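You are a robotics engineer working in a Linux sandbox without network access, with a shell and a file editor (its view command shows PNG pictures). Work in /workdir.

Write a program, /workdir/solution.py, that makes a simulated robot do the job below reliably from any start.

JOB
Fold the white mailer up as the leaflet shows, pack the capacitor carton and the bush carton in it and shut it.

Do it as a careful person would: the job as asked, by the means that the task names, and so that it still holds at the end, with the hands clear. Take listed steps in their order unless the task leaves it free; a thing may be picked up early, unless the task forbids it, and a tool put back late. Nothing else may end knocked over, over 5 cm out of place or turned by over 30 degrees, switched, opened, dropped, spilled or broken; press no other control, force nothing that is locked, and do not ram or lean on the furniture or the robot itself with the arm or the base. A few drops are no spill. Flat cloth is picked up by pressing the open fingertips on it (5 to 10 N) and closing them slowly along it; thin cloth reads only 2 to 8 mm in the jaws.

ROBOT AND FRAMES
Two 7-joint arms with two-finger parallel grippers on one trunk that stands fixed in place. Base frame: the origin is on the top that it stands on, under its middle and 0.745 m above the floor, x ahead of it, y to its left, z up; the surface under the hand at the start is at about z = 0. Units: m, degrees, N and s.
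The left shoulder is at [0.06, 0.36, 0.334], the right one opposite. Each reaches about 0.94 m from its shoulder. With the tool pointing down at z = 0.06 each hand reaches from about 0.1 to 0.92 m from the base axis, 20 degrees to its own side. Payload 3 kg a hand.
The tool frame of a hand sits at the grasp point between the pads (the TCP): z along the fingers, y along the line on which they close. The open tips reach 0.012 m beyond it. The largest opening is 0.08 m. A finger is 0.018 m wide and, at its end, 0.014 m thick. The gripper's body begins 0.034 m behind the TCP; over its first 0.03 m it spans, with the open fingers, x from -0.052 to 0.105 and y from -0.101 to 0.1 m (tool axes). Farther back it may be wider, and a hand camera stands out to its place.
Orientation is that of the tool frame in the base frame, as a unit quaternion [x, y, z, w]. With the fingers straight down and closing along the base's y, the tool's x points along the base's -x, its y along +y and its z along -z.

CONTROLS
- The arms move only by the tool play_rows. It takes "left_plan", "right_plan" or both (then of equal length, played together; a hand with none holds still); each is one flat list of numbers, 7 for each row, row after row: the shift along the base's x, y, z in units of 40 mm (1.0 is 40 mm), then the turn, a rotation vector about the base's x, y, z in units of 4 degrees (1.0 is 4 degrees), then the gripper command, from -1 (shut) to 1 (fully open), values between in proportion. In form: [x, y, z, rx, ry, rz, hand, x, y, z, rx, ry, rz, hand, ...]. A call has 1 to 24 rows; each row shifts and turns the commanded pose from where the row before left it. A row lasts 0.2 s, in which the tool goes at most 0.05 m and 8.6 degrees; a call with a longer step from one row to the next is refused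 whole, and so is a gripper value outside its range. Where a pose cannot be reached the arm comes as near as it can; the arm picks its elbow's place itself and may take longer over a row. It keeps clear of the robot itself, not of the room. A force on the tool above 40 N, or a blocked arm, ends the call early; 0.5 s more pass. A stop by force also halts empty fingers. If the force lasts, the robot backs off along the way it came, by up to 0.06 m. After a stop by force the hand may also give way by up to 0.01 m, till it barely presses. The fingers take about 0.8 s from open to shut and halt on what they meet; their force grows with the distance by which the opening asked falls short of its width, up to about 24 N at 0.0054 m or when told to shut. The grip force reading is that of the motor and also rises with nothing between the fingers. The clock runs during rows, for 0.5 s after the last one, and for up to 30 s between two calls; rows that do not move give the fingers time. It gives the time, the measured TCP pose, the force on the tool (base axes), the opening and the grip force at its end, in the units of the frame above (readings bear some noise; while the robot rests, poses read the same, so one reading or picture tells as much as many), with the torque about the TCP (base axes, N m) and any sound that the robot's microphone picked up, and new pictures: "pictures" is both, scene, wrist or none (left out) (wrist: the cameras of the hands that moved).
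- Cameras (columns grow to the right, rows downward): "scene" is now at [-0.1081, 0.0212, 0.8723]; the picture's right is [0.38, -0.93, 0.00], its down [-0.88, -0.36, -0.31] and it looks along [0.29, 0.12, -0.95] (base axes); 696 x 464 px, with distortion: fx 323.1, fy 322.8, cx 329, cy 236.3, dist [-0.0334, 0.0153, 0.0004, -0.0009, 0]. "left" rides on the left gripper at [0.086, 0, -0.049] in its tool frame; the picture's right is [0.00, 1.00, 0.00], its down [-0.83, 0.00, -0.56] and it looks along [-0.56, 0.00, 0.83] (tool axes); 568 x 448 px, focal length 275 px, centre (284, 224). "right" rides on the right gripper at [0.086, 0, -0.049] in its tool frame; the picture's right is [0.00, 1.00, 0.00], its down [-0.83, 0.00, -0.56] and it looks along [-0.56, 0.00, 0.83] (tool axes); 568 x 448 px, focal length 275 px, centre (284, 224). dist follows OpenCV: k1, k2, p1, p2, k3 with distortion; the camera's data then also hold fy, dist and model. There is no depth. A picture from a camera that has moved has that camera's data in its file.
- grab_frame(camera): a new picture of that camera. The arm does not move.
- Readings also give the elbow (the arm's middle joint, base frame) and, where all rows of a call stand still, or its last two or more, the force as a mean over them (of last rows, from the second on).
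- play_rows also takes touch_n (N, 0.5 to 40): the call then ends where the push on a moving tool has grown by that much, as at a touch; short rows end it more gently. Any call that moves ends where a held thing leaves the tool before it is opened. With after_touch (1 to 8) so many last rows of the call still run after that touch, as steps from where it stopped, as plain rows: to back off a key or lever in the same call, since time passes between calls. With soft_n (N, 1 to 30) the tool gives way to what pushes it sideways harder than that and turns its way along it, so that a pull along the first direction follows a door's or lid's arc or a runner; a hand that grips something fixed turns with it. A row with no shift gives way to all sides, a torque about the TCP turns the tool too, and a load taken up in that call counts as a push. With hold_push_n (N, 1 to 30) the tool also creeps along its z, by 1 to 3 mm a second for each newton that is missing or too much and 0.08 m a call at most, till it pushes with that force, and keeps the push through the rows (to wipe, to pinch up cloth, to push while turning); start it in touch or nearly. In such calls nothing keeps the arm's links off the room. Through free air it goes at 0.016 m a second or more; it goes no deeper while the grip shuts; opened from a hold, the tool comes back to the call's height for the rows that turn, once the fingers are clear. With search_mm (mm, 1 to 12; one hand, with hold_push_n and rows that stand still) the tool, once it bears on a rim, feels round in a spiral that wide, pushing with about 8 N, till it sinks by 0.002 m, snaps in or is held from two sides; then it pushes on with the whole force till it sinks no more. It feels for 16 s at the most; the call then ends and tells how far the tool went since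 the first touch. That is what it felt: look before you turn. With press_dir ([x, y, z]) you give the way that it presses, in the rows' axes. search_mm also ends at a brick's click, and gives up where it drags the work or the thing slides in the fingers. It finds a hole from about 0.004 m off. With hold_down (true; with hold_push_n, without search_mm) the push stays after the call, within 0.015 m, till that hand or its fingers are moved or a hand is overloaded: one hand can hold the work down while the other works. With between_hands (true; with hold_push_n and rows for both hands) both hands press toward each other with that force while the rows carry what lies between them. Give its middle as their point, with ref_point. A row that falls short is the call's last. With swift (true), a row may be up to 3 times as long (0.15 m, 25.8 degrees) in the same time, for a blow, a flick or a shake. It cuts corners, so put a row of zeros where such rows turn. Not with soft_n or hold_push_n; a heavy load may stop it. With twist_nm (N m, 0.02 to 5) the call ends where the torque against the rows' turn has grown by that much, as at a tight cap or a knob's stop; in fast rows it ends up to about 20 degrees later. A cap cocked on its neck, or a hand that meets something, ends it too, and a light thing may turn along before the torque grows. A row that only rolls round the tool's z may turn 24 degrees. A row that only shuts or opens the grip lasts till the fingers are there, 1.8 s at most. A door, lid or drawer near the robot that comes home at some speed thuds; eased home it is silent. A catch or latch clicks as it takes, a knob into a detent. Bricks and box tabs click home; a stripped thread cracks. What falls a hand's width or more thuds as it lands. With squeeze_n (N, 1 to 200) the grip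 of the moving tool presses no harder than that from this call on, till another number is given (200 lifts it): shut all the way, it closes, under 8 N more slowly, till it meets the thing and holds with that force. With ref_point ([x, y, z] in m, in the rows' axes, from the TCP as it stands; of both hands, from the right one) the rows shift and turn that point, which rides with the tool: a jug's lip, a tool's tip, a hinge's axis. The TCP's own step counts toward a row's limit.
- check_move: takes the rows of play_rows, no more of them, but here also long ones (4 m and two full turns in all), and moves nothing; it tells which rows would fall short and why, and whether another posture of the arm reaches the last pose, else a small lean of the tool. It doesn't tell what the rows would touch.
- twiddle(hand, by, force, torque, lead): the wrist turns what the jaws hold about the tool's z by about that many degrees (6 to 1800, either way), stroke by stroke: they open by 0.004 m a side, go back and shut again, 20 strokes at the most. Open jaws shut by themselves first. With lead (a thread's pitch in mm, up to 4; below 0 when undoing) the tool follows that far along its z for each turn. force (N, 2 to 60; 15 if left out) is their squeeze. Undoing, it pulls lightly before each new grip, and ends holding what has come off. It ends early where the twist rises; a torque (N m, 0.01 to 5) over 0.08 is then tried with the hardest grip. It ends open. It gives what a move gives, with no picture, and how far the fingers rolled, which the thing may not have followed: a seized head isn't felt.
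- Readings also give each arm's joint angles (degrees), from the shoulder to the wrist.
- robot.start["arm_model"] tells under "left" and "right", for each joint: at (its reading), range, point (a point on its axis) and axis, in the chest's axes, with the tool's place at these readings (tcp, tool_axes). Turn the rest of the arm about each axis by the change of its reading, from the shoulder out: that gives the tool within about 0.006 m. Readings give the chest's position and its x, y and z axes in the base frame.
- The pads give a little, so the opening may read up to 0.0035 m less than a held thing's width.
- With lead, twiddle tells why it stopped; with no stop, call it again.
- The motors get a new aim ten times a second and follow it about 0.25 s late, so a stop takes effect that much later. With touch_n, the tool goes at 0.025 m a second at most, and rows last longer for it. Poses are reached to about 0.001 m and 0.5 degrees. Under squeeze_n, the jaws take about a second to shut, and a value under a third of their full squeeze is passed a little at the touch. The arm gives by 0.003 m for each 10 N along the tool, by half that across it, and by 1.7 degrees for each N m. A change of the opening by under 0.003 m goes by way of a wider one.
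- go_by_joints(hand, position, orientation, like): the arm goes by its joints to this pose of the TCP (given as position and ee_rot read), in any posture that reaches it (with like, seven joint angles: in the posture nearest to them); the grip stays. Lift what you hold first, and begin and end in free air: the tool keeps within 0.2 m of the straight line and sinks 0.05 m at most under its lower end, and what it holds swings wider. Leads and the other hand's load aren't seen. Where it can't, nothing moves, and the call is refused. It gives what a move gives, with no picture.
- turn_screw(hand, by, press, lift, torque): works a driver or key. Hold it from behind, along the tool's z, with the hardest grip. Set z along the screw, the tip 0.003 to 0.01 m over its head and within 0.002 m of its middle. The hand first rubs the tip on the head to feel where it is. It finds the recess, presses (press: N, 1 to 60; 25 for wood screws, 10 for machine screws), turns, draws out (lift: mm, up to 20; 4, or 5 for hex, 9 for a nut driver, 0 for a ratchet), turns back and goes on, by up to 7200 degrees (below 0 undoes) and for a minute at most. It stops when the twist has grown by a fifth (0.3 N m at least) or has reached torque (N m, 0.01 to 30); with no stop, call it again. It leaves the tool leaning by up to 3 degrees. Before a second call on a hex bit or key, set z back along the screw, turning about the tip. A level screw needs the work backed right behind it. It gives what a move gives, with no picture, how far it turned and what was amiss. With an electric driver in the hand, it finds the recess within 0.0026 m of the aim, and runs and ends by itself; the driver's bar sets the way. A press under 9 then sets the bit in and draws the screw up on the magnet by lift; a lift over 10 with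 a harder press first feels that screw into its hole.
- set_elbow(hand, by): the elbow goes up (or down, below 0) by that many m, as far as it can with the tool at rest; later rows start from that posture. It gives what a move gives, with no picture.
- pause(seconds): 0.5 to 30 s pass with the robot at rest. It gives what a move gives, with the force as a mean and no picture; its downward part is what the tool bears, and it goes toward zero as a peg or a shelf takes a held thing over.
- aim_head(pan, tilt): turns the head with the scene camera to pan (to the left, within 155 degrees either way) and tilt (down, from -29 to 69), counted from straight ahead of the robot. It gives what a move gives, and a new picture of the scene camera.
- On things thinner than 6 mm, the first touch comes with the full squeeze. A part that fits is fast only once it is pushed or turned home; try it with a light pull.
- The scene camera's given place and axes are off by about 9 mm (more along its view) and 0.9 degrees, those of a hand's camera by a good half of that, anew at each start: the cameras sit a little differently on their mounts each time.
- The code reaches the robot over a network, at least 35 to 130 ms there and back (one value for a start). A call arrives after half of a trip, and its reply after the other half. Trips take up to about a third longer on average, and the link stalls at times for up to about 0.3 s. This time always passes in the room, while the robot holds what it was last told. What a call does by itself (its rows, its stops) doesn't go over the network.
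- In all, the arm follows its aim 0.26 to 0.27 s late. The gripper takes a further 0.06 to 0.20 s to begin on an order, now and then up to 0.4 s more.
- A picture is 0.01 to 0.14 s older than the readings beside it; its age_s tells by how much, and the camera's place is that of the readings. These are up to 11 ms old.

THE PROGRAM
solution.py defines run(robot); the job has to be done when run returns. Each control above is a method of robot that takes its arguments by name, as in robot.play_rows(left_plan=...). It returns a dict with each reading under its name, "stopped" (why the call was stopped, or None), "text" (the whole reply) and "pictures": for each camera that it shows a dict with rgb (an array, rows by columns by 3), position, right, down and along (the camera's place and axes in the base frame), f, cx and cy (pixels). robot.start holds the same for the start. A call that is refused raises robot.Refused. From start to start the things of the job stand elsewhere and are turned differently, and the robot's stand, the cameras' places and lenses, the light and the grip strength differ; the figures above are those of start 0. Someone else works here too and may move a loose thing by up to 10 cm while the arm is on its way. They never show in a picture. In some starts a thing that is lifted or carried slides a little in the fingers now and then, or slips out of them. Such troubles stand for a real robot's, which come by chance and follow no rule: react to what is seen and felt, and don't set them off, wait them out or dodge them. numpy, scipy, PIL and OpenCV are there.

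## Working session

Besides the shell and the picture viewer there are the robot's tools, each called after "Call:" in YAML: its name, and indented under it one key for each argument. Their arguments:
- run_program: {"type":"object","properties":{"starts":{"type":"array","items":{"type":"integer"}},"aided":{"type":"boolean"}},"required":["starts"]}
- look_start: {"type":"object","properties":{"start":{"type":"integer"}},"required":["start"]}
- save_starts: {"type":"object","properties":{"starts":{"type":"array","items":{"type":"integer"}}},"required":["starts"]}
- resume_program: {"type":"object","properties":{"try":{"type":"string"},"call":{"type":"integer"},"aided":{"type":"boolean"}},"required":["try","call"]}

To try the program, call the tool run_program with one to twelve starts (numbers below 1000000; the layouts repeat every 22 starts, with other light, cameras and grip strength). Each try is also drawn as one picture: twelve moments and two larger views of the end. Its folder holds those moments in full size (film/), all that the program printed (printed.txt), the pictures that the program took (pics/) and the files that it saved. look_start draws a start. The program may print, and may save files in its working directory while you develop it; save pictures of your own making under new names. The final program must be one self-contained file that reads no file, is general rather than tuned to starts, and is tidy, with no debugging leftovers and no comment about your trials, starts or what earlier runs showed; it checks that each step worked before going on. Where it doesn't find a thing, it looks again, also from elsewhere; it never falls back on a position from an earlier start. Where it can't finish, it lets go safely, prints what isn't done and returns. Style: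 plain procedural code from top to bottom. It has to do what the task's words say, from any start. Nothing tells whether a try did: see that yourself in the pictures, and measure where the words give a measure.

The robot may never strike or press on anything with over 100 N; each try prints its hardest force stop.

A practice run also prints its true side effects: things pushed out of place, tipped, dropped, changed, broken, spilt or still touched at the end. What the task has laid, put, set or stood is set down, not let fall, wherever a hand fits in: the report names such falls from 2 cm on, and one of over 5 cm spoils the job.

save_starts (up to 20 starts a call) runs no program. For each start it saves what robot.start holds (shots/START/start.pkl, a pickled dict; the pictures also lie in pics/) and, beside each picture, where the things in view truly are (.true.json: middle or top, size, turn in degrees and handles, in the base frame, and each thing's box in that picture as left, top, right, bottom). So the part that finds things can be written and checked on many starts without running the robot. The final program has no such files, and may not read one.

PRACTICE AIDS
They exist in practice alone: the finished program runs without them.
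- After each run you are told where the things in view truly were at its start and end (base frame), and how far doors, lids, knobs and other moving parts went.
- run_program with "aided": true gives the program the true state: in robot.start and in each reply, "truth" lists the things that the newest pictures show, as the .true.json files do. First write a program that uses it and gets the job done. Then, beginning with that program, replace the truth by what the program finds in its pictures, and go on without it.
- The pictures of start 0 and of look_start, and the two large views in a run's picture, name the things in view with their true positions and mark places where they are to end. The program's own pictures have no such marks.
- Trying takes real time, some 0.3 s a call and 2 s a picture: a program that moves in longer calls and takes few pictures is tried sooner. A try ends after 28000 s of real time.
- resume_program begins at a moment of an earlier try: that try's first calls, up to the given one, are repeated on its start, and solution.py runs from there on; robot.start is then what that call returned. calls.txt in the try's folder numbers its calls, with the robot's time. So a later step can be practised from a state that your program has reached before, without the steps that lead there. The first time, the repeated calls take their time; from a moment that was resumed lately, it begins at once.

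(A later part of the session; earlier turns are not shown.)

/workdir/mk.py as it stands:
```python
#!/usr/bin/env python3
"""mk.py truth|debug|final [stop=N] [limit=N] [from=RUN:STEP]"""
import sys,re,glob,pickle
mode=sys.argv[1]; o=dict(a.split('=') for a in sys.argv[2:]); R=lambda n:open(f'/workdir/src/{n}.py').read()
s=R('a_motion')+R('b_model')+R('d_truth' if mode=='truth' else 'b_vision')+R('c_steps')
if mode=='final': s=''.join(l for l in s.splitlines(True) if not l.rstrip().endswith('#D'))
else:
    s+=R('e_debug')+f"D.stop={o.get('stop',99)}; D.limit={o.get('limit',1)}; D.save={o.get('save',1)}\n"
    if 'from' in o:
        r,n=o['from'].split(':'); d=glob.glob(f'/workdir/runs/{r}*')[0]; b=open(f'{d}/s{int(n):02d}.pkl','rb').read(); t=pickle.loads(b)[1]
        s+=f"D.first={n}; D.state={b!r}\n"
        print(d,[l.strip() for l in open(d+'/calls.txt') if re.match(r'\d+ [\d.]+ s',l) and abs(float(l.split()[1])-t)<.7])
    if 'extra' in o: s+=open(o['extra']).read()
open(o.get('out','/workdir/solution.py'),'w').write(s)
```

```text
truly, parts that move: white mailer right front ear turns from 90 (shut) to 0 (open) degrees: -0 at the start, -0 to 156.5 on the way, 89.4 at the end; white mailer front wall turns from 90 (shut) to 0 (open) degrees: 0 at the start, 0 to 125.7 on the way, 83.4 at the end; white mailer left lid wing turns from 90 (shut) to 0 (open) degrees: 0 at the start, -7.7 to 172 on the way, 99 at the end; white mailer tuck flap turns from 90 (shut) to 0 (open) degrees: -0 at the start, -0.5 to 112 on the way, 89.2 at the end; white mailer left front ear turns from 90 (shut) to 0 (open) degrees: -0 at the start, -0.8 to 155.6 on the way, 89.4 at the end; white mailer left back ear turns from 90 (shut) to 0 (open) degrees: 0 at the start, -0.1 to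 155.8 on the way, 89.5 at the end; white mailer lid turns from 90 (shut) to 0 (open) degrees: -0 at the start, -6.4 to 90 on the way, 90 at the end; white mailer left inner wall turns from 90 (shut) to 0 (open) degrees: 0 at the start, 0 to 128.1 on the way, 99.6 at the end
The mailer is folded, packed and shut.

start 68: the program ran to its end; ended at 1098 s after 654 calls; force stops 0; side effects: none; picture: runs/131_start68/film.png
truly, at the start (base frame, m): white mailer middle [0.25, -0.258, 0.002], turned 125.0 degrees; capacitor carton middle [0.358, -0.537, 0.009], turned 131.0 degrees; white mailer inside top [0.247, -0.26, 0.003], turned 125.0 degrees; bush carton middle [0.259, -0.539, 0.009], turned -61.0 degrees; yellow t-shirt middle [0.039, -0.658, 0.032], its own corners (two of the hem, then the upper outer ends) [[0.06, -0.715, 0.001], [0.013, -0.665, 0.001], [0.049, -0.552, 0.004], [0.075, -0.63, 0.001]], the middle of its top edge [0.072, -0.643, 0.059], 18% lying open; white mailer front wall middle [0.317, -0.211, 0.002], turned to 0.0 degrees (shut 90.0, open 0.0); white mailer left front ear middle [0.378, -0.301, 0.002], turned to -0.0 degrees (shut 90.0, open 0.0); switch base leaflet middle [-0.229, -1.012, 0.468], turned 90.0 degrees; white mailer right front ear middle [0.255, -0.123, 0.002], turned to -0.0 degrees (shut 90.0, open 0.0); green shorts middle [-0.251, -0.614, 0.031], its own corners (two of the hem, then the upper outer ends) [[-0.288, -0.583, 0.001], [-0.325, -0.68, 0.002], [-0.134, -0.68, 0.002], [-0.209, -0.561, 0.002]], the middle of its top edge [-0.15, -0.528, 0.001], 22% lying open; white mailer left lid wing middle [0.172, -0.431, 0.002], turned to 0.0 degrees (shut 90.0, open 0.0); white mailer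 left outer wall middle [0.317, -0.355, 0.002], turned to -0.0 degrees (shut 90.0, open 0.0)
truly, at the end (base frame, m): white mailer middle [0.114, 0.006, 0.002], turned 100.0 degrees; capacitor carton middle [0.127, -0.025, 0.012], turned -171.0 degrees; white mailer inside top [0.11, 0.006, 0.003], turned 100.0 degrees; bush carton middle [0.118, 0.036, 0.012], turned 10.0 degrees; white mailer left wall top middle [0.13, -0.078, 0.061], turned to 82.0 degrees (shut 90.0, open 0.0); white mailer left front ear middle [0.162, -0.071, 0.032], turned to 89.4 degrees (shut 90.0, open 0.0); white mailer left lid wing middle [0.127, -0.066, 0.038], turned to 99.0 degrees (shut 90.0, open 0.0); white mailer left inner wall middle [0.129, -0.074, 0.033], turned to 97.2 degrees (shut 90.0, open 0.0); white mailer left outer wall middle [0.13, -0.081, 0.031], turned to 89.6 degrees (shut 90.0, open 0.0); white mailer front wall middle [0.169, 0.016, 0.031], turned to 83.3 degrees (shut 90.0, open 0.0); white mailer lid middle [0.114, 0.006, 0.059], turned to 90.5 degrees (shut 90.0, open 0.0); white mailer tuck flap middle [0.164, 0.015, 0.031], turned to 88.8 degrees (shut 90.0, open 0.0); white mailer back wall middle [0.063, -0.003, 0.031], turned to 91.3 degrees (shut 90.0, open 0.0); white mailer right wall top middle [0.099, 0.09, 0.061], turned to 84.3 degrees (shut 90.0, open 0.0); white mailer right lid wing middle [0.1, 0.079, 0.038], turned to 99.1 degrees (shut 90.0, open 0.0); white mailer right front ear middle [0.131, 0.096, 0.032], turned to 89.4 degrees (shut 90.0, open 0.0)
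truly, parts that move: white mailer front wall turns from 90 (shut) to 0 (open) degrees: 0 at the start, 0 to 124 on the way, 83.3 at the end; white mailer left front ear turns from 90 (shut) to 0 (open) degrees: -0 at the start, -0 to 156.9 on the way, 89.4 at the end; white mailer right front ear turns from 90 (shut) to 0 (open) degrees: -0 at the start, -0 to 156.1 on the way, 89.4 at the end; white mailer left lid wing turns from 90 (shut) to 0 (open) degrees: 0 at the start, -8 to 172 on the way, 99 at the end; white mailer left outer wall turns from 90 (shut) to 0 (open) degrees: -0 at the start, -0 to 90.5 on the way, 89.6 at the end; white mailer left inner wall turns from 90 (shut) to 0 (open) degrees: 0 at the start, 0 to 130.5 on the way, 97.2 at the end; white mailer left back ear turns from 90 (shut) to 0 (open) degrees: 0 at the start, -0.1 to 154.5 on the way, 89.5 at the end; white mailer left wall top turns from 90 (shut) to 0 (open) degrees: 0 at the start, -2 to 84.7 on the way, 82 at the end
The mailer is folded, packed and shut.

start 69: the program ran to its end; ended at 1221 s after 735 calls; force stops 2, the hardest at 40 N; side effects: none; picture: runs/131_start69/film.png
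truly, at the start (base frame, m): white mailer middle [0.186, -0.076, 0.002], turned 162.0 degrees; capacitor carton middle [0.096, 0.127, 0.009], turned 58.0 degrees; white mailer inside top [0.185, -0.08, 0.003], turned 162.0 degrees; bush carton middle [0.183, 0.126, 0.009], turned 136.0 degrees; mailer leaflet middle [0.519, -0.118, 0.133], turned -93.0 degrees; green shorts middle [0.601, 0.265, 0.031], its own corners (two of the hem, then the upper outer ends) [[0.638, 0.234, 0.001], [0.675, 0.331, 0.002], [0.484, 0.33, 0.002], [0.559, 0.211, 0.002]], the middle of its top edge [0.5, 0.178, 0.001], 22% lying open; white mailer left inner wall middle [0.361, -0.132, 0.002], turned to 0.0 degrees (shut 90.0, open 0.0); yellow t-shirt middle [0.311, 0.308, 0.032], its own corners (two of the hem, then the upper outer ends) [[0.29, 0.365, 0.001], [0.337, 0.315, 0.001], [0.301, 0.202, 0.004], [0.275, 0.28, 0.001]], the middle of its top edge [0.278, 0.293, 0.059], 18% lying open; white mailer left wall top middle [0.33, -0.122, 0.002], turned to 0.0 degrees (shut 90.0, open 0.0); white mailer left outer wall middle [0.299, -0.112, 0.002], turned to -0.0 degrees (shut 90.0, open 0.0); white mailer left back ear middle [0.265, -0.186, 0.002], turned to 0.0 degrees (shut 90.0, open 0.0); white mailer left lid wing middle [0.231, -0.261, 0.002], turned to 0.0 degrees (shut 90.0, open 0.0); white mailer left front ear middle [0.314, -0.032, 0.002], turned to -0.0 degrees (shut 90.0, open 0.0); switch base leaflet middle [0.578, 0.662, 0.468], turned -90.0 degrees
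truly, at the end (base frame, m): white mailer middle [0.115, 0.007, 0.002], turned 100.0 degrees; capacitor carton middle [0.13, -0.026, 0.012], turned -170.0 degrees; white mailer inside top [0.111, 0.007, 0.003], turned 100.0 degrees; bush carton middle [0.12, 0.038, 0.012], turned -170.0 degrees; white mailer left wall top middle [0.13, -0.077, 0.061], turned to 83.7 degrees (shut 90.0, open 0.0); white mailer left front ear middle [0.162, -0.071, 0.032], turned to 89.4 degrees (shut 90.0, open 0.0); white mailer left lid wing middle [0.127, -0.067, 0.037], turned to 94.2 degrees (shut 90.0, open 0.0); white mailer left inner wall middle [0.129, -0.073, 0.032], turned to 95.6 degrees (shut 90.0, open 0.0); white mailer left outer wall middle [0.13, -0.08, 0.031], turned to 89.5 degrees (shut 90.0, open 0.0); white mailer front wall middle [0.17, 0.017, 0.031], turned to 83.5 degrees (shut 90.0, open 0.0); white mailer lid middle [0.114, 0.007, 0.059], turned to 91.2 degrees (shut 90.0, open 0.0); white mailer tuck flap middle [0.164, 0.016, 0.031], turned to 88.1 degrees (shut 90.0, open 0.0); white mailer left back ear middle [0.101, -0.081, 0.029], turned to 89.5 degrees (shut 90.0, open 0.0); white mailer back wall middle [0.064, -0.002, 0.031], turned to 90.7 degrees (shut 90.0, open 0.0); white mailer right wall top middle [0.1, 0.091, 0.061], turned to 88.4 degrees (shut 90.0, open 0.0); white mailer right lid wing middle [0.101, 0.08, 0.038], turned to 99.2 degrees (shut 90.0, open 0.0)
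truly, parts that move: white mailer left inner wall turns from 90 (shut) to 0 (open) degrees: 0 at the start, 0 to 130 on the way, 95.6 at the end; white mailer left wall top turns from 90 (shut) to 0 (open) degrees: 0 at the start, -2.2 to 87.2 on the way, 83.7 at the end; white mailer left outer wall turns from 90 (shut) to 0 (open) degrees: -0 at the start, -0.1 to 90.5 on the way, 89.5 at the end; white mailer left back ear turns from 90 (shut) to 0 (open) degrees: 0 at the start, -0.1 to 156.7 on the way, 89.5 at the end; white mailer left lid wing turns from 90 (shut) to 0 (open) degrees: 0 at the start, -9.6 to 165 on the way, 94.2 at the end; white mailer left front ear turns from 90 (shut) to 0 (open) degrees: -0 at the start, -0.4 to 153.7 on the way, 89.4 at the end; white mailer front wall turns from 90 (shut) to 0 (open) degrees: 0 at the start, 0 to 126 on the way, 83.5 at the end; white mailer right front ear turns from 90 (shut) to 0 (open) degrees: -0 at the start, -0 to 158.4 on the way, 89.4 at the end
While placing the blank: the blank is out of reach
The mailer is folded, packed and shut.

start 70: the program ran to its end; ended at 1319 s after 900 calls; force stops 0; side effects: none; picture: runs/131_start70/film.png
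truly, at the start (base frame, m): white mailer middle [0.132, -0.086, 0.002], turned -89.0 degrees; capacitor carton middle [0.167, 0.244, 0.009], turned -69.0 degrees; white mailer inside top [0.136, -0.086, 0.003], turned -89.0 degrees; bush carton middle [0.21, 0.151, 0.009], turned -71.0 degrees; mailer leaflet middle [0.519, -0.132, 0.133], turned -108.0 degrees; green shorts middle [0.601, 0.264, 0.031], its own corners (two of the hem, then the upper outer ends) [[0.638, 0.233, 0.001], [0.675, 0.33, 0.002], [0.484, 0.33, 0.002], [0.559, 0.211, 0.002]], the middle of its top edge [0.5, 0.178, 0.001], 22% lying open; yellow t-shirt middle [0.311, 0.308, 0.032], its own corners (two of the hem, then the upper outer ends) [[0.29, 0.365, 0.001], [0.337, 0.315, 0.001], [0.301, 0.202, 0.004], [0.275, 0.28, 0.001]], the middle of its top edge [0.278, 0.293, 0.059], 18% lying open; white mailer tuck flap middle [0.371, -0.081, 0.002], turned to -0.0 degrees (shut 90.0, open 0.0); white mailer lid middle [0.294, -0.083, 0.002], turned to -0.0 degrees (shut 90.0, open 0.0); white mailer right lid wing middle [0.297, -0.181, 0.002], turned to 0.0 degrees (shut 90.0, open 0.0); white mailer left lid wing middle [0.292, 0.016, 0.002], turned to 0.0 degrees (shut 90.0, open 0.0); white mailer back wall middle [0.214, -0.084, 0.002], turned to -0.0 degrees (shut 90.0, open 0.0); switch base leaflet middle [0.579, 0.662, 0.468], turned -90.0 degrees; white mailer right back ear middle [0.215, -0.192, 0.002], turned to 0.0 degrees (shut 90.0, open 0.0)
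truly, at the end (base frame, m): white mailer middle [0.115, 0.007, 0.002], turned 99.0 degrees; capacitor carton middle [0.127, -0.024, 0.012], turned -170.0 degrees; white mailer inside top [0.111, 0.006, 0.003], turned 99.0 degrees; bush carton middle [0.117, 0.036, 0.012], turned 10.0 degrees; white mailer left wall top middle [0.129, -0.077, 0.061], turned to 85.3 degrees (shut 90.0, open 0.0); white mailer left front ear middle [0.162, -0.072, 0.032], turned to 89.4 degrees (shut 90.0, open 0.0); white mailer left lid wing middle [0.127, -0.066, 0.039], turned to 98.9 degrees (shut 90.0, open 0.0); white mailer left inner wall middle [0.128, -0.074, 0.032], turned to 93.9 degrees (shut 90.0, open 0.0); white mailer left outer wall middle [0.13, -0.081, 0.031], turned to 89.5 degrees (shut 90.0, open 0.0); white mailer tuck flap middle [0.165, 0.015, 0.033], turned to 89.6 degrees (shut 90.0, open 0.0); white mailer lid middle [0.115, 0.007, 0.06], turned to 89.5 degrees (shut 90.0, open 0.0); white mailer front wall middle [0.17, 0.016, 0.031], turned to 83.4 degrees (shut 90.0, open 0.0); white mailer left back ear middle [0.101, -0.082, 0.029], turned to 89.5 degrees (shut 90.0, open 0.0); white mailer back wall middle [0.064, -0.002, 0.031], turned to 91.3 degrees (shut 90.0, open 0.0); white mailer right wall top middle [0.101, 0.091, 0.061], turned to 78.2 degrees (shut 90.0, open 0.0); white mailer right lid wing middle [0.103, 0.079, 0.039], turned to 99.0 degrees (shut 90.0, open 0.0)
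truly, parts that move: white mailer tuck flap turns from 90 (shut) to 0 (open) degrees: -0 at the start, -0.7 to 111.5 on the way, 89.6 at the end; white mailer lid turns from 90 (shut) to 0 (open) degrees: -0 at the start, -6.3 to 89.5 on the way, 89.5 at the end; white mailer right lid wing turns from 90 (shut) to 0 (open) degrees: 0 at the start, -2.8 to 172 on the way, 99 at the end; white mailer left lid wing turns from 90 (shut) to 0 (open) degrees: 0 at the start, -7.1 to 172 on the way, 98.9 at the end; white mailer back wall turns from 90 (shut) to 0 (open) degrees: -0 at the start, -0 to 133.5 on the way, 91.3 at the end; white mailer right back ear turns from 90 (shut) to 0 (open) degrees: 0 at the start, 0 to 145.4 on the way, 89.4 at the end; white mailer right inner wall turns from 90 (shut) to 0 (open) degrees: 0 at the start, 0 to 129.1 on the way, 100.6 at the end; white mailer left back ear turns from 90 (shut) to 0 (open) degrees: 0 at the start, -0.1 to 154.7 on the way, 89.5 at the end
While clearing the table: the capacitor carton is not in the jaws
While packing the capacitor carton: stopped (right hand): the held thing left the tool; the commanded pose is now the measured one
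While packing the capacitor carton: stopped in row 3 (right hand): the held thing left the tool; the commanded pose is now the measured one
While packing the capacitor carton: stopped (right hand): the held thing left the tool; the commanded pose is now the measured one
The mailer is folded, packed and shut.

start 71: the program ran to its end; ended at 1127 s after 705 calls; force stops 0; side effects: none; picture: runs/131_start71/film.png
truly, at the start (base frame, m): white mailer middle [0.169, -0.024, 0.002], turned 159.0 degrees; capacitor carton middle [0.013, 0.199, 0.009], turned -82.0 degrees; white mailer inside top [0.168, -0.028, 0.003], turned 159.0 degrees; bush carton middle [0.138, 0.209, 0.009], turned 47.0 degrees; mailer leaflet middle [0.483, -0.14, 0.133], turned -103.0 degrees; yellow t-shirt middle [0.311, 0.308, 0.032], its own corners (two of the hem, then the upper outer ends) [[0.29, 0.365, 0.001], [0.337, 0.315, 0.001], [0.301, 0.202, 0.004], [0.275, 0.28, 0.001]], the middle of its top edge [0.278, 0.293, 0.059], 18% lying open; green shorts middle [0.601, 0.265, 0.031], its own corners (two of the hem, then the upper outer ends) [[0.638, 0.234, 0.001], [0.675, 0.331, 0.002], [0.484, 0.33, 0.002], [0.559, 0.211, 0.002]], the middle of its top edge [0.5, 0.178, 0.001], 22% lying open; white mailer left inner wall middle [0.341, -0.089, 0.002], turned to 0.0 degrees (shut 90.0, open 0.0); white mailer left wall top middle [0.31, -0.077, 0.002], turned to 0.0 degrees (shut 90.0, open 0.0); white mailer left front ear middle [0.299, 0.013, 0.002], turned to -0.0 degrees (shut 90.0, open 0.0); white mailer left outer wall middle [0.28, -0.066, 0.002], turned to -0.0 degrees (shut 90.0, open 0.0)
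truly, at the end (base frame, m): white mailer middle [0.115, 0.008, 0.002], turned 99.0 degrees; capacitor carton middle [0.127, -0.029, 0.012], turned 9.0 degrees; white mailer inside top [0.111, 0.007, 0.003], turned 99.0 degrees; bush carton middle [0.116, 0.033, 0.012], turned -171.0 degrees; white mailer left wall top middle [0.128, -0.076, 0.061], turned to 85.6 degrees (shut 90.0, open 0.0); white mailer left front ear middle [0.16, -0.071, 0.032], turned to 89.4 degrees (shut 90.0, open 0.0); white mailer left lid wing middle [0.126, -0.065, 0.038], turned to 98.9 degrees (shut 90.0, open 0.0); white mailer left inner wall middle [0.127, -0.073, 0.032], turned to 93.7 degrees (shut 90.0, open 0.0); white mailer left outer wall middle [0.129, -0.08, 0.031], turned to 89.5 degrees (shut 90.0, open 0.0); white mailer tuck flap middle [0.164, 0.016, 0.033], turned to 89.5 degrees (shut 90.0, open 0.0); white mailer front wall middle [0.17, 0.016, 0.031], turned to 83.5 degrees (shut 90.0, open 0.0); white mailer lid middle [0.114, 0.008, 0.06], turned to 89.6 degrees (shut 90.0, open 0.0); white mailer back wall middle [0.063, 0.0, 0.031], turned to 91.3 degrees (shut 90.0, open 0.0); white mailer right wall top middle [0.101, 0.092, 0.061], turned to 80.5 degrees (shut 90.0, open 0.0); white mailer right lid wing middle [0.103, 0.08, 0.038], turned to 99.2 degrees (shut 90.0, open 0.0); white mailer right front ear middle [0.134, 0.097, 0.032], turned to 89.4 degrees (shut 90.0, open 0.0)
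truly, parts that move: white mailer left inner wall turns from 90 (shut) to 0 (open) degrees: 0 at the start, 0 to 128.1 on the way, 93.7 at the end; white mailer left wall top turns from 90 (shut) to 0 (open) degrees: 0 at the start, -1.5 to 89.3 on the way, 85.6 at the end; white mailer left front ear turns from 90 (shut) to 0 (open) degrees: -0 at the start, -0.1 to 152.5 on the way, 89.4 at the end; white mailer left outer wall turns from 90 (shut) to 0 (open) degrees: -0 at the start, -0 to 90.6 on the way, 89.5 at the end; white mailer left back ear turns from 90 (shut) to 0 (open) degrees: 0 at the start, -0.1 to 156 on the way, 89.5 at the end; white mailer left lid wing turns from 90 (shut) to 0 (open) degrees: 0 at the start, -9 to 172 on the way, 98.9 at the end; white mailer front wall turns from 90 (shut) to 0 (open) degrees: 0 at the start, 0 to 124.5 on the way, 83.5 at the end; white mailer right front ear turns from 90 (shut) to 0 (open) degrees: -0 at the start, -0 to 157.3 on the way, 89.4 at the end
The mailer is folded, packed and shut.

start 72: the program ran to its end; ended at 1191 s after 748 calls; force stops 0; side effects: none; picture: runs/131_start72/film.png
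truly, at the start (base frame, m): white mailer middle [0.195, -0.129, 0.002], turned 145.0 degrees; capacitor carton middle [0.13, 0.21, 0.009], turned 10.0 degrees; white mailer inside top [0.193, -0.133, 0.003], turned 145.0 degrees; bush carton middle [0.024, 0.174, 0.009], turned 154.0 degrees; mailer leaflet middle [0.5, -0.177, 0.133], turned -89.0 degrees; green shorts middle [0.601, 0.264, 0.031], its own corners (two of the hem, then the upper outer ends) [[0.638, 0.233, 0.001], [0.675, 0.33, 0.002], [0.484, 0.33, 0.002], [0.559, 0.211, 0.002]], the middle of its top edge [0.5, 0.178, 0.001], 22% lying open; white mailer left inner wall middle [0.346, -0.233, 0.002], turned to 0.0 degrees (shut 90.0, open 0.0); white mailer left wall top middle [0.319, -0.215, 0.002], turned to 0.0 degrees (shut 90.0, open 0.0); white mailer left front ear middle [0.33, -0.124, 0.002], turned to -0.0 degrees (shut 90.0, open 0.0); white mailer left outer wall middle [0.292, -0.196, 0.002], turned to -0.0 degrees (shut 90.0, open 0.0); yellow t-shirt middle [0.311, 0.308, 0.032], its own corners (two of the hem, then the upper outer ends) [[0.29, 0.365, 0.001], [0.337, 0.315, 0.001], [0.301, 0.202, 0.004], [0.275, 0.28, 0.001]], the middle of its top edge [0.278, 0.293, 0.059], 18% lying open; white mailer left back ear middle [0.238, -0.257, 0.002], turned to 0.0 degrees (shut 90.0, open 0.0); white mailer front wall middle [0.241, -0.062, 0.002], turned to 0.0 degrees (shut 90.0, open 0.0); white mailer left lid wing middle [0.184, -0.319, 0.002], turned to 0.0 degrees (shut 90.0, open 0.0)
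truly, at the end (base frame, m): white mailer middle [0.117, 0.006, 0.002], turned 100.0 degrees; capacitor carton middle [0.127, -0.026, 0.012], turned 10.0 degrees; white mailer inside top [0.113, 0.005, 0.003], turned 100.0 degrees; bush carton middle [0.116, 0.036, 0.012], turned -169.0 degrees; white mailer left wall top middle [0.132, -0.078, 0.061], turned to 86.0 degrees (shut 90.0, open 0.0); white mailer left front ear middle [0.164, -0.072, 0.032], turned to 89.4 degrees (shut 90.0, open 0.0); white mailer left lid wing middle [0.129, -0.067, 0.038], turned to 99.0 degrees (shut 90.0, open 0.0); white mailer left inner wall middle [0.131, -0.074, 0.032], turned to 93.3 degrees (shut 90.0, open 0.0); white mailer left outer wall middle [0.132, -0.081, 0.031], turned to 89.5 degrees (shut 90.0, open 0.0); white mailer lid middle [0.116, 0.006, 0.06], turned to 89.8 degrees (shut 90.0, open 0.0); white mailer tuck flap middle [0.166, 0.015, 0.033], turned to 89.4 degrees (shut 90.0, open 0.0); white mailer front wall middle [0.172, 0.015, 0.031], turned to 83.5 degrees (shut 90.0, open 0.0); white mailer left back ear middle [0.103, -0.083, 0.029], turned to 89.5 degrees (shut 90.0, open 0.0); white mailer back wall middle [0.066, -0.003, 0.031], turned to 91.3 degrees (shut 90.0, open 0.0); white mailer right wall top middle [0.102, 0.09, 0.061], turned to 78.5 degrees (shut 90.0, open 0.0); white mailer right lid wing middle [0.104, 0.078, 0.038], turned to 99.1 degrees (shut 90.0, open 0.0)
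truly, parts that move: white mailer left inner wall turns from 90 (shut) to 0 (open) degrees: 0 at the start, 0 to 128.6 on the way, 93.3 at the end; white mailer left wall top turns from 90 (shut) to 0 (open) degrees: 0 at the start, -2.3 to 89.9 on the way, 86 at the end; white mailer left front ear turns from 90 (shut) to 0 (open) degrees: -0 at the start, -0 to 161 on the way, 89.4 at the end; white mailer left outer wall turns from 90 (shut) to 0 (open) degrees: -0 at the start, -0.4 to 90.5 on the way, 89.5 at the end; white mailer left back ear turns from 90 (shut) to 0 (open) degrees: 0 at the start, -0.1 to 155.6 on the way, 89.5 at the end; white mailer front wall turns from 90 (shut) to 0 (open) degrees: 0 at the start, 0 to 126.8 on the way, 83.5 at the end; white mailer left lid wing turns from 90 (shut) to 0 (open) degrees: 0 at the start, -6.4 to 172 on the way, 99 at the end; white mailer right front ear turns from 90 (shut) to 0 (open) degrees: -0 at the start, -0 to 155.3 on the way, 89.4 at the end
While clearing the table: the bush carton is not seen where it was
The mailer is folded, packed and shut.

start 75: the program ran to its end; ended at 1072 s after 682 calls; force stops 0; side effects: none; picture: runs/131_start75/film.png
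truly, at the start (base frame, m): white mailer middle [0.198, -0.287, 0.002], turned 93.0 degrees; capacitor carton middle [0.329, -0.519, 0.009], turned 109.0 degrees; white mailer inside top [0.194, -0.287, 0.003], turned 93.0 degrees; bush carton middle [0.195, -0.678, 0.009], turned -143.0 degrees; yellow t-shirt middle [0.039, -0.658, 0.032], its own corners (two of the hem, then the upper outer ends) [[0.06, -0.715, 0.001], [0.013, -0.665, 0.001], [0.049, -0.552, 0.004], [0.075, -0.63, 0.001]], the middle of its top edge [0.072, -0.643, 0.059], 18% lying open; switch base leaflet middle [-0.229, -1.012, 0.468], turned 90.0 degrees; white mailer right front ear middle [0.273, -0.176, 0.002], turned to -0.0 degrees (shut 90.0, open 0.0)
truly, at the end (base frame, m): white mailer middle [0.115, 0.006, 0.002], turned 101.0 degrees; capacitor carton middle [0.127, -0.025, 0.012], turned -170.0 degrees; white mailer inside top [0.111, 0.005, 0.003], turned 101.0 degrees; bush carton middle [0.117, 0.037, 0.012], turned 11.0 degrees; white mailer left wall top middle [0.13, -0.078, 0.061], turned to 85.1 degrees (shut 90.0, open 0.0); white mailer left front ear middle [0.163, -0.071, 0.032], turned to 89.4 degrees (shut 90.0, open 0.0); white mailer left lid wing middle [0.128, -0.066, 0.037], turned to 98.9 degrees (shut 90.0, open 0.0); white mailer left inner wall middle [0.13, -0.074, 0.032], turned to 94.2 degrees (shut 90.0, open 0.0); white mailer left outer wall middle [0.131, -0.081, 0.031], turned to 89.5 degrees (shut 90.0, open 0.0); white mailer front wall middle [0.169, 0.016, 0.031], turned to 83.6 degrees (shut 90.0, open 0.0); white mailer lid middle [0.114, 0.006, 0.059], turned to 90.7 degrees (shut 90.0, open 0.0); white mailer tuck flap middle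 [0.164, 0.015, 0.031], turned to 88.6 degrees (shut 90.0, open 0.0); white mailer back wall middle [0.064, -0.003, 0.031], turned to 91.3 degrees (shut 90.0, open 0.0); white mailer right wall top middle [0.099, 0.09, 0.061], turned to 87.2 degrees (shut 90.0, open 0.0); white mailer right lid wing middle [0.1, 0.078, 0.037], turned to 99.0 degrees (shut 90.0, open 0.0); white mailer right front ear middle [0.131, 0.096, 0.032], turned to 89.4 degrees (shut 90.0, open 0.0)
truly, parts that move: white mailer right front ear turns from 90 (shut) to 0 (open) degrees: -0 at the start, -0 to 156.5 on the way, 89.4 at the end; white mailer left inner wall turns from 90 (shut) to 0 (open) degrees: 0 at the start, 0 to 127.8 on the way, 94.2 at the end; white mailer left wall top turns from 90 (shut) to 0 (open) degrees: 0 at the start, -0.6 to 89 on the way, 85.1 at the end; white mailer left outer wall turns from 90 (shut) to 0 (open) degrees: -0 at the start, -0 to 90.5 on the way, 89.5 at the end; white mailer left front ear turns from 90 (shut) to 0 (open) degrees: -0 at the start, -0 to 157 on the way, 89.4 at the end; white mailer left back ear turns from 90 (shut) to 0 (open) degrees: 0 at the start, -0.1 to 155.1 on the way, 89.5 at the end; white mailer front wall turns from 90 (shut) to 0 (open) degrees: 0 at the start, 0 to 124.8 on the way, 83.6 at the end; white mailer right inner wall turns from 90 (shut) to 0 (open) degrees: 0 at the start, 0 to 128.9 on the way, 91.7 at the end
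The mailer is folded, packed and shut.

start 76: the program ran to its end; ended at 1129 s after 663 calls; force stops 0; side effects: none; picture: runs/131_start76/film.png
truly, at the start (base frame, m): white mailer middle [0.234, -0.22, 0.002], turned 116.0 degrees; capacitor carton middle [0.28, -0.698, 0.009], turned -171.0 degrees; white mailer inside top [0.231, -0.222, 0.003], turned 116.0 degrees; bush carton middle [0.238, -0.57, 0.009], turned -155.0 degrees; white mailer left inner wall middle [0.315, -0.384, 0.002], turned to 0.0 degrees (shut 90.0, open 0.0); white mailer left wall top middle [0.301, -0.355, 0.002], turned to 0.0 degrees (shut 90.0, open 0.0); white mailer left outer wall middle [0.287, -0.326, 0.002], turned to -0.0 degrees (shut 90.0, open 0.0); white mailer left front ear middle [0.354, -0.281, 0.002], turned to -0.0 degrees (shut 90.0, open 0.0); white mailer left back ear middle [0.21, -0.353, 0.002], turned to 0.0 degrees (shut 90.0, open 0.0); white mailer front wall middle [0.307, -0.184, 0.002], turned to 0.0 degrees (shut 90.0, open 0.0); white mailer back wall middle [0.161, -0.257, 0.002], turned to -0.0 degrees (shut 90.0, open 0.0); white mailer right front ear middle [0.258, -0.088, 0.002], turned to -0.0 degrees (shut 90.0, open 0.0); white mailer lid middle [0.089, -0.292, 0.002], turned to -0.0 degrees (shut 90.0, open 0.0)
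truly, at the end (base frame, m): white mailer middle [0.115, 0.008, 0.002], turned 101.0 degrees; capacitor carton middle [0.124, -0.025, 0.012], turned 11.0 degrees; white mailer inside top [0.111, 0.007, 0.003], turned 101.0 degrees; bush carton middle [0.116, 0.037, 0.012], turned 12.0 degrees; white mailer left wall top middle [0.131, -0.076, 0.061], turned to 84.0 degrees (shut 90.0, open 0.0); white mailer left front ear middle [0.163, -0.07, 0.032], turned to 89.4 degrees (shut 90.0, open 0.0); white mailer left lid wing middle [0.128, -0.064, 0.038], turned to 99.2 degrees (shut 90.0, open 0.0); white mailer left inner wall middle [0.13, -0.072, 0.032], turned to 95.3 degrees (shut 90.0, open 0.0); white mailer left outer wall middle [0.132, -0.079, 0.031], turned to 89.6 degrees (shut 90.0, open 0.0); white mailer lid middle [0.115, 0.008, 0.06], turned to 89.8 degrees (shut 90.0, open 0.0); white mailer tuck flap middle [0.164, 0.017, 0.033], turned to 89.4 degrees (shut 90.0, open 0.0); white mailer front wall middle [0.17, 0.018, 0.031], turned to 83.3 degrees (shut 90.0, open 0.0); white mailer back wall middle [0.064, -0.002, 0.031], turned to 91.3 degrees (shut 90.0, open 0.0); white mailer right wall top middle [0.099, 0.091, 0.061], turned to 76.3 degrees (shut 90.0, open 0.0); white mailer right lid wing middle [0.101, 0.08, 0.038], turned to 99.3 degrees (shut 90.0, open 0.0); white mailer right front ear middle [0.131, 0.098, 0.032], turned to 89.4 degrees (shut 90.0, open 0.0)
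truly, parts that move: white mailer left inner wall turns from 90 (shut) to 0 (open) degrees: 0 at the start, 0 to 127.7 on the way, 95.3 at the end; white mailer left wall top turns from 90 (shut) to 0 (open) degrees: 0 at the start, -2.2 to 86.7 on the way, 84 at the end; white mailer left outer wall turns from 90 (shut) to 0 (open) degrees: -0 at the start, -0 to 90.5 on the way, 89.6 at the end; white mailer left front ear turns from 90 (shut) to 0 (open) degrees: -0 at the start, -0 to 158.5 on the way, 89.4 at the end; white mailer left back ear turns from 90 (shut) to 0 (open) degrees: 0 at the start, -0.1 to 155.5 on the way, 89.5 at the end; white mailer front wall turns from 90 (shut) to 0 (open) degrees: 0 at the start, 0 to 125.9 on the way, 83.3 at the end; white mailer back wall turns from 90 (shut) to 0 (open) degrees: -0 at the start, -0 to 133.1 on the way, 91.3 at the end; white mailer right front ear turns from 90 (shut) to 0 (open) degrees: -0 at the start, -0 to 155.1 on the way, 89.4 at the end
While packing the bush carton: stopped in row 4 (right hand): the force on the tool changed by as much as was asked; the commanded pose now lies on the row's line, as far along as the tool got
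The mailer is folded, packed and shut.

start 83: the program ran to its end; ended at 1069 s after 689 calls; force stops 0; side effects: none; picture: runs/131_start83/film.png
truly, at the start (base frame, m): white mailer middle [0.231, -0.269, 0.002], turned 119.0 degrees; capacitor carton middle [0.282, -0.594, 0.009], turned 35.0 degrees; white mailer inside top [0.228, -0.27, 0.003], turned 119.0 degrees; bush carton middle [0.251, -0.683, 0.009], turned 106.0 degrees; yellow t-shirt middle [-0.011, -0.708, 0.032], its own corners (two of the hem, then the upper outer ends) [[0.01, -0.765, 0.001], [-0.037, -0.715, 0.001], [-0.001, -0.602, 0.004], [0.025, -0.68, 0.001]], the middle of its top edge [0.022, -0.693, 0.059], 18% lying open; white mailer front wall middle [0.303, -0.229, 0.002], turned to 0.0 degrees (shut 90.0, open 0.0); white mailer right front ear middle [0.25, -0.135, 0.002], turned to -0.0 degrees (shut 90.0, open 0.0); white mailer left front ear middle [0.354, -0.324, 0.002], turned to -0.0 degrees (shut 90.0, open 0.0); patterned pencil case middle [0.746, 0.217, -0.017], turned -90.0 degrees; switch base leaflet middle [-0.279, -1.062, 0.468], turned 90.0 degrees
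truly, at the end (base frame, m): white mailer middle [0.115, 0.007, 0.002], turned 101.0 degrees; capacitor carton middle [0.13, -0.023, 0.012], turned -168.0 degrees; white mailer inside top [0.111, 0.006, 0.003], turned 101.0 degrees; bush carton middle [0.114, 0.035, 0.012], turned -165.0 degrees; white mailer left wall top middle [0.132, -0.076, 0.061], turned to 81.3 degrees (shut 90.0, open 0.0); white mailer left front ear middle [0.164, -0.07, 0.032], turned to 89.4 degrees (shut 90.0, open 0.0); white mailer left lid wing middle [0.129, -0.065, 0.038], turned to 99.1 degrees (shut 90.0, open 0.0); white mailer left inner wall middle [0.131, -0.073, 0.033], turned to 97.9 degrees (shut 90.0, open 0.0); white mailer left outer wall middle [0.132, -0.08, 0.031], turned to 89.6 degrees (shut 90.0, open 0.0); white mailer lid middle [0.115, 0.007, 0.06], turned to 89.8 degrees (shut 90.0, open 0.0); white mailer tuck flap middle [0.164, 0.017, 0.033], turned to 89.4 degrees (shut 90.0, open 0.0); white mailer front wall middle [0.17, 0.018, 0.031], turned to 83.4 degrees (shut 90.0, open 0.0); white mailer back wall middle [0.064, -0.003, 0.031], turned to 91.3 degrees (shut 90.0, open 0.0); white mailer right wall top middle [0.099, 0.091, 0.061], turned to 76.5 degrees (shut 90.0, open 0.0); white mailer right lid wing middle [0.101, 0.079, 0.038], turned to 99.0 degrees (shut 90.0, open 0.0); white mailer right front ear middle [0.131, 0.097, 0.032], turned to 89.4 degrees (shut 90.0, open 0.0)
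truly, parts that move: white mailer front wall turns from 90 (shut) to 0 (open) degrees: 0 at the start, 0 to 124.9 on the way, 83.4 at the end; white mailer right front ear turns from 90 (shut) to 0 (open) degrees: -0 at the start, -0 to 156.9 on the way, 89.4 at the end; white mailer left front ear turns from 90 (shut) to 0 (open) degrees: -0 at the start, -0 to 156 on the way, 89.4 at the end; white mailer left lid wing turns from 90 (shut) to 0 (open) degrees: 0 at the start, -7.4 to 172 on the way, 99.1 at the end; white mailer left back ear turns from 90 (shut) to 0 (open) degrees: 0 at the start, -0.1 to 155.3 on the way, 89.5 at the end; white mailer left inner wall turns from 90 (shut) to 0 (open) degrees: 0 at the start, 0 to 127.9 on the way, 97.9 at the end; white mailer left wall top turns from 90 (shut) to 0 (open) degrees: 0 at the start, -1.7 to 85.5 on the way, 81.3 at the end; white mailer left outer wall turns from 90 (shut) to 0 (open) degrees: -0 at the start, -0 to 90.4 on the way, 89.6 at the end
The mailer is folded, packed and shut.

start 85: the program ran to its end; ended at 1163 s after 741 calls; force stops 0; side effects: none; picture: runs/131_start85/film.png
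truly, at the start (base frame, m): white mailer middle [0.183, -0.098, 0.002], turned 132.0 degrees; capacitor carton middle [0.038, 0.157, 0.009], turned -174.0 degrees; white mailer inside top [0.18, -0.101, 0.003], turned 132.0 degrees; bush carton middle [0.143, 0.163, 0.009], turned 113.0 degrees; mailer leaflet middle [0.501, -0.195, 0.133], turned -78.0 degrees; green shorts middle [0.601, 0.264, 0.031], its own corners (two of the hem, then the upper outer ends) [[0.638, 0.233, 0.001], [0.675, 0.33, 0.002], [0.484, 0.33, 0.002], [0.559, 0.211, 0.002]], the middle of its top edge [0.5, 0.178, 0.001], 22% lying open; yellow t-shirt middle [0.311, 0.308, 0.032], its own corners (two of the hem, then the upper outer ends) [[0.29, 0.365, 0.001], [0.337, 0.315, 0.001], [0.301, 0.202, 0.004], [0.275, 0.28, 0.001]], the middle of its top edge [0.278, 0.293, 0.059], 18% lying open; white mailer left front ear middle [0.315, -0.125, 0.002], turned to -0.0 degrees (shut 90.0, open 0.0); white mailer left inner wall middle [0.305, -0.235, 0.002], turned to 0.0 degrees (shut 90.0, open 0.0); white mailer left wall top middle [0.284, -0.211, 0.002], turned to 0.0 degrees (shut 90.0, open 0.0); switch base leaflet middle [0.579, 0.662, 0.468], turned -90.0 degrees; white mailer left outer wall middle [0.262, -0.186, 0.002], turned to -0.0 degrees (shut 90.0, open 0.0)
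truly, at the end (base frame, m): white mailer middle [0.116, 0.009, 0.002], turned 100.0 degrees; capacitor carton middle [0.127, -0.023, 0.012], turned 10.0 degrees; white mailer inside top [0.112, 0.008, 0.003], turned 100.0 degrees; bush carton middle [0.116, 0.037, 0.012], turned -170.0 degrees; white mailer left wall top middle [0.131, -0.075, 0.061], turned to 84.5 degrees (shut 90.0, open 0.0); white mailer left front ear middle [0.164, -0.069, 0.032], turned to 89.4 degrees (shut 90.0, open 0.0); white mailer left lid wing middle [0.128, -0.064, 0.037], turned to 98.8 degrees (shut 90.0, open 0.0); white mailer left inner wall middle [0.131, -0.071, 0.032], turned to 94.7 degrees (shut 90.0, open 0.0); white mailer left outer wall middle [0.132, -0.078, 0.031], turned to 89.5 degrees (shut 90.0, open 0.0); white mailer lid middle [0.116, 0.009, 0.058], turned to 91.0 degrees (shut 90.0, open 0.0); white mailer front wall middle [0.171, 0.019, 0.031], turned to 83.5 degrees (shut 90.0, open 0.0); white mailer tuck flap middle [0.165, 0.018, 0.03], turned to 88.4 degrees (shut 90.0, open 0.0); white mailer back wall middle [0.065, 0.0, 0.031], turned to 91.3 degrees (shut 90.0, open 0.0); white mailer right wall top middle [0.101, 0.093, 0.061], turned to 84.7 degrees (shut 90.0, open 0.0); white mailer right lid wing middle [0.102, 0.081, 0.037], turned to 99.0 degrees (shut 90.0, open 0.0); white mailer right front ear middle [0.133, 0.099, 0.032], turned to 89.4 degrees (shut 90.0, open 0.0)
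truly, parts that move: white mailer left front ear turns from 90 (shut) to 0 (open) degrees: -0 at the start, -0 to 156.7 on the way, 89.4 at the end; white mailer left inner wall turns from 90 (shut) to 0 (open) degrees: 0 at the start, 0 to 129.3 on the way, 94.7 at the end; white mailer left wall top turns from 90 (shut) to 0 (open) degrees: 0 at the start, -2.1 to 88.5 on the way, 84.5 at the end; white mailer left outer wall turns from 90 (shut) to 0 (open) degrees: -0 at the start, -0.1 to 90.5 on the way, 89.5 at the end; white mailer left back ear turns from 90 (shut) to 0 (open) degrees: 0 at the start, -0.1 to 156.8 on the way, 89.5 at the end; white mailer right front ear turns from 90 (shut) to 0 (open) degrees: -0 at the start, -0 to 155.1 on the way, 89.4 at the end; white mailer front wall turns from 90 (shut) to 0 (open) degrees: 0 at the start, 0 to 126 on the way, 83.5 at the end; white mailer right outer wall turns from 90 (shut) to 0 (open) degrees: -0 at the start, -0 to 90.5 on the way, 89.5 at the end
While clearing the table: stopped in row 4 (right hand): the force on the tool changed by as much as was asked; the commanded pose now lies on the row's line, as far along as the tool got
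While clearing the table: stopped in row 4 (right hand): the force on the tool changed by as much as was asked; the commanded pose now lies on the row's line, as far along as the tool got
The mailer is folded, packed and shut.
```

View /workdir/runs/131_start69/film.png

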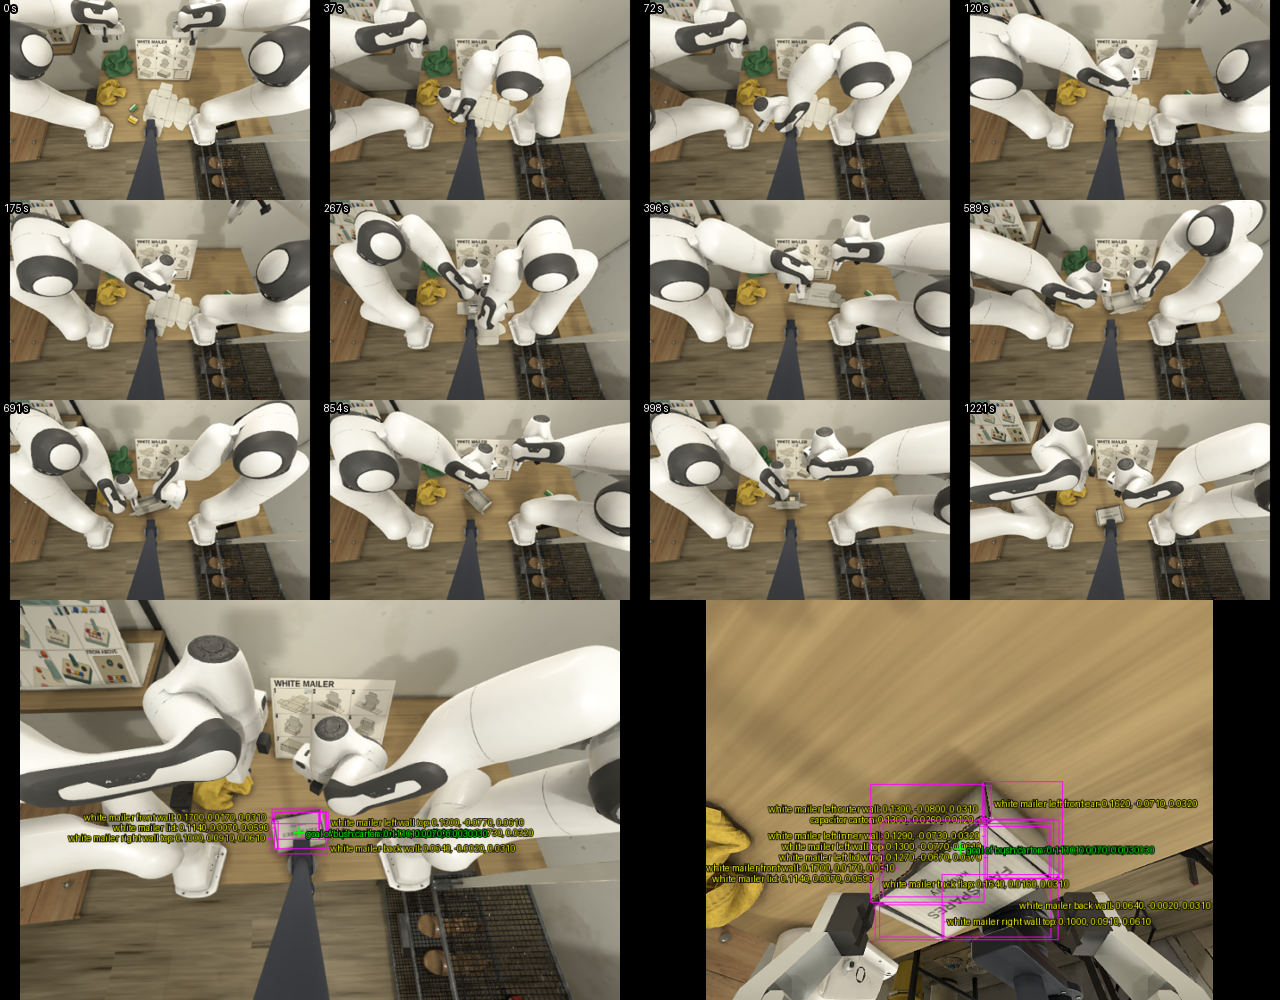

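```bash
cd /workdir; ls runs/131_start69 runs/131_start69/pics | head -70 | tr '\n' ' '; sed -n 1,12p runs/131_start69/calls.txt | cut -c1-250; for s in 66 69 70 76 85; do echo == $s; grep -n -i "stop\|refus\|short" runs/131_start$s/calls.txt | cut -c1-220 | head -12; done
```

```text
runs/131_start69: calls.txt film film.png pics printed.txt solution.py  runs/131_start69/pics: 000_left.json 000_left.png 000_right.json 000_right.png 000_scene.json 000_scene.png 013_scene.json 013_scene.png 015_right.json 015_right.png 016_scene.json 016_scene.png 017_left.json 017_left.png 018_right.json 018_right.png 019_scene.json 019_scene.png 020_left.json 020_left.png 030_right.json 030_right.png 033_right.json 033_right.png 058_right.json 058_right.png 066_right.json 066_right.png 070_right.json 070_right.png 098_right.json 098_right.png 108_left.json 108_left.png 114_left.json 114_left.png 116_left.json 116_left.png 117_left.json 117_left.png 119_left.json 119_left.png 123_left.json 123_left.png 137_left.json 137_left.png 144_left.json 144_left.png 148_left.json 148_left.png 164_left.json 164_left.png 167_left.json 167_left.png 189_left.json 189_left.png 197_right.json 197_right.png 201_right.json 201_right.png 204_right.json 1 1.1 s pause
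2 2.1 s go_by_joints
3 3.4 s go_by_joints
4 4.8 s go_by_joints
5 6.2 s go_by_joints
6 7.7 s go_by_joints
7 9.1 s go_by_joints
8 10.4 s go_by_joints
9 11.7 s go_by_joints
10 12.6 s go_by_joints
11 12.7 s grab_frame
12 16.6 s go_by_joints
== 66
== 69
== 70
== 76
== 85
```

```bash
cd /workdir && ./mk.py debug stop=4 limit=9 && ls runs/131_start70/pics/*.png | sed 's/.*\///;s/.png//' | tail -62 | tr '\n' ' '; cat tx.py lv.sh
```

```text
264_right 268_scene 271_left 274_left 290_left 308_left 313_left 333_left 336_left 381_left 384_right 398_left 424_left 428_left 461_left 464_left 496_left 506_left 519_right 547_right 551_right 582_right 584_right 608_right 619_left 639_right 640_right 647_right 650_right 664_right 665_right 671_right 673_right 690_right 707_right 708_right 714_right 731_right 732_right 738_right 740_right 758_right 792_right 796_right 797_right 802_right 805_right 835_right 842_left 852_right 864_right 871_right 882_left 896_left 899_left 916_left 924_left 927_right 939_right 947_right 949_right 960_right #!/usr/bin/env python3
import sys,glob,re
d=sorted(glob.glob('/workdir/runs/'+sys.argv[1]+'*'))[0]; t0,t1=float(sys.argv[2]),float(sys.argv[3]); hands=sys.argv[4] if len(sys.argv)>4 else 'lr'
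for b in open(d+'/texts.txt').read().split('\n====\n'):
    m=re.search(r'time_s: ([\d.]+)',b)
    if not m or not t0<=float(m.group(1))<=t1: continue
    g=lambda k:(re.search(k+r': (.*)',b) or [0,'[]'])[1]
    I=lambda k,s=1:','.join(f'{v*s:.0f}' for v in eval(g(k)))
    o=m.group(1)
    for h in ('left','right'):
        if h[0] in hands: o+=f" | {h[0]} {I(h+'_position',1000)} F{I(h+'_ft_force')} J{I(h+'_joint angles')} E{I(h+'_elbow',1000)}"
    print(o,' '.join(l[:70] for l in b.split('\n') if any(w in l for w in ('short','leant','heard','stopped'))))
#!/bin/bash
# lv.sh RUN_START first last [width]
awk -v a=$2 -v b=$3 '/^[0-9]+ [a-z]/{n=$1} n>=a&&n<=b' runs/$1/log.txt | sed -e 's/ J [-0-9,]* *$//' -e 's/\[ */[/g; s/  */ /g; s/\. / /g; s/\.\]/]/g; s/ t0$//' | cut -c1-${4:-130}
```

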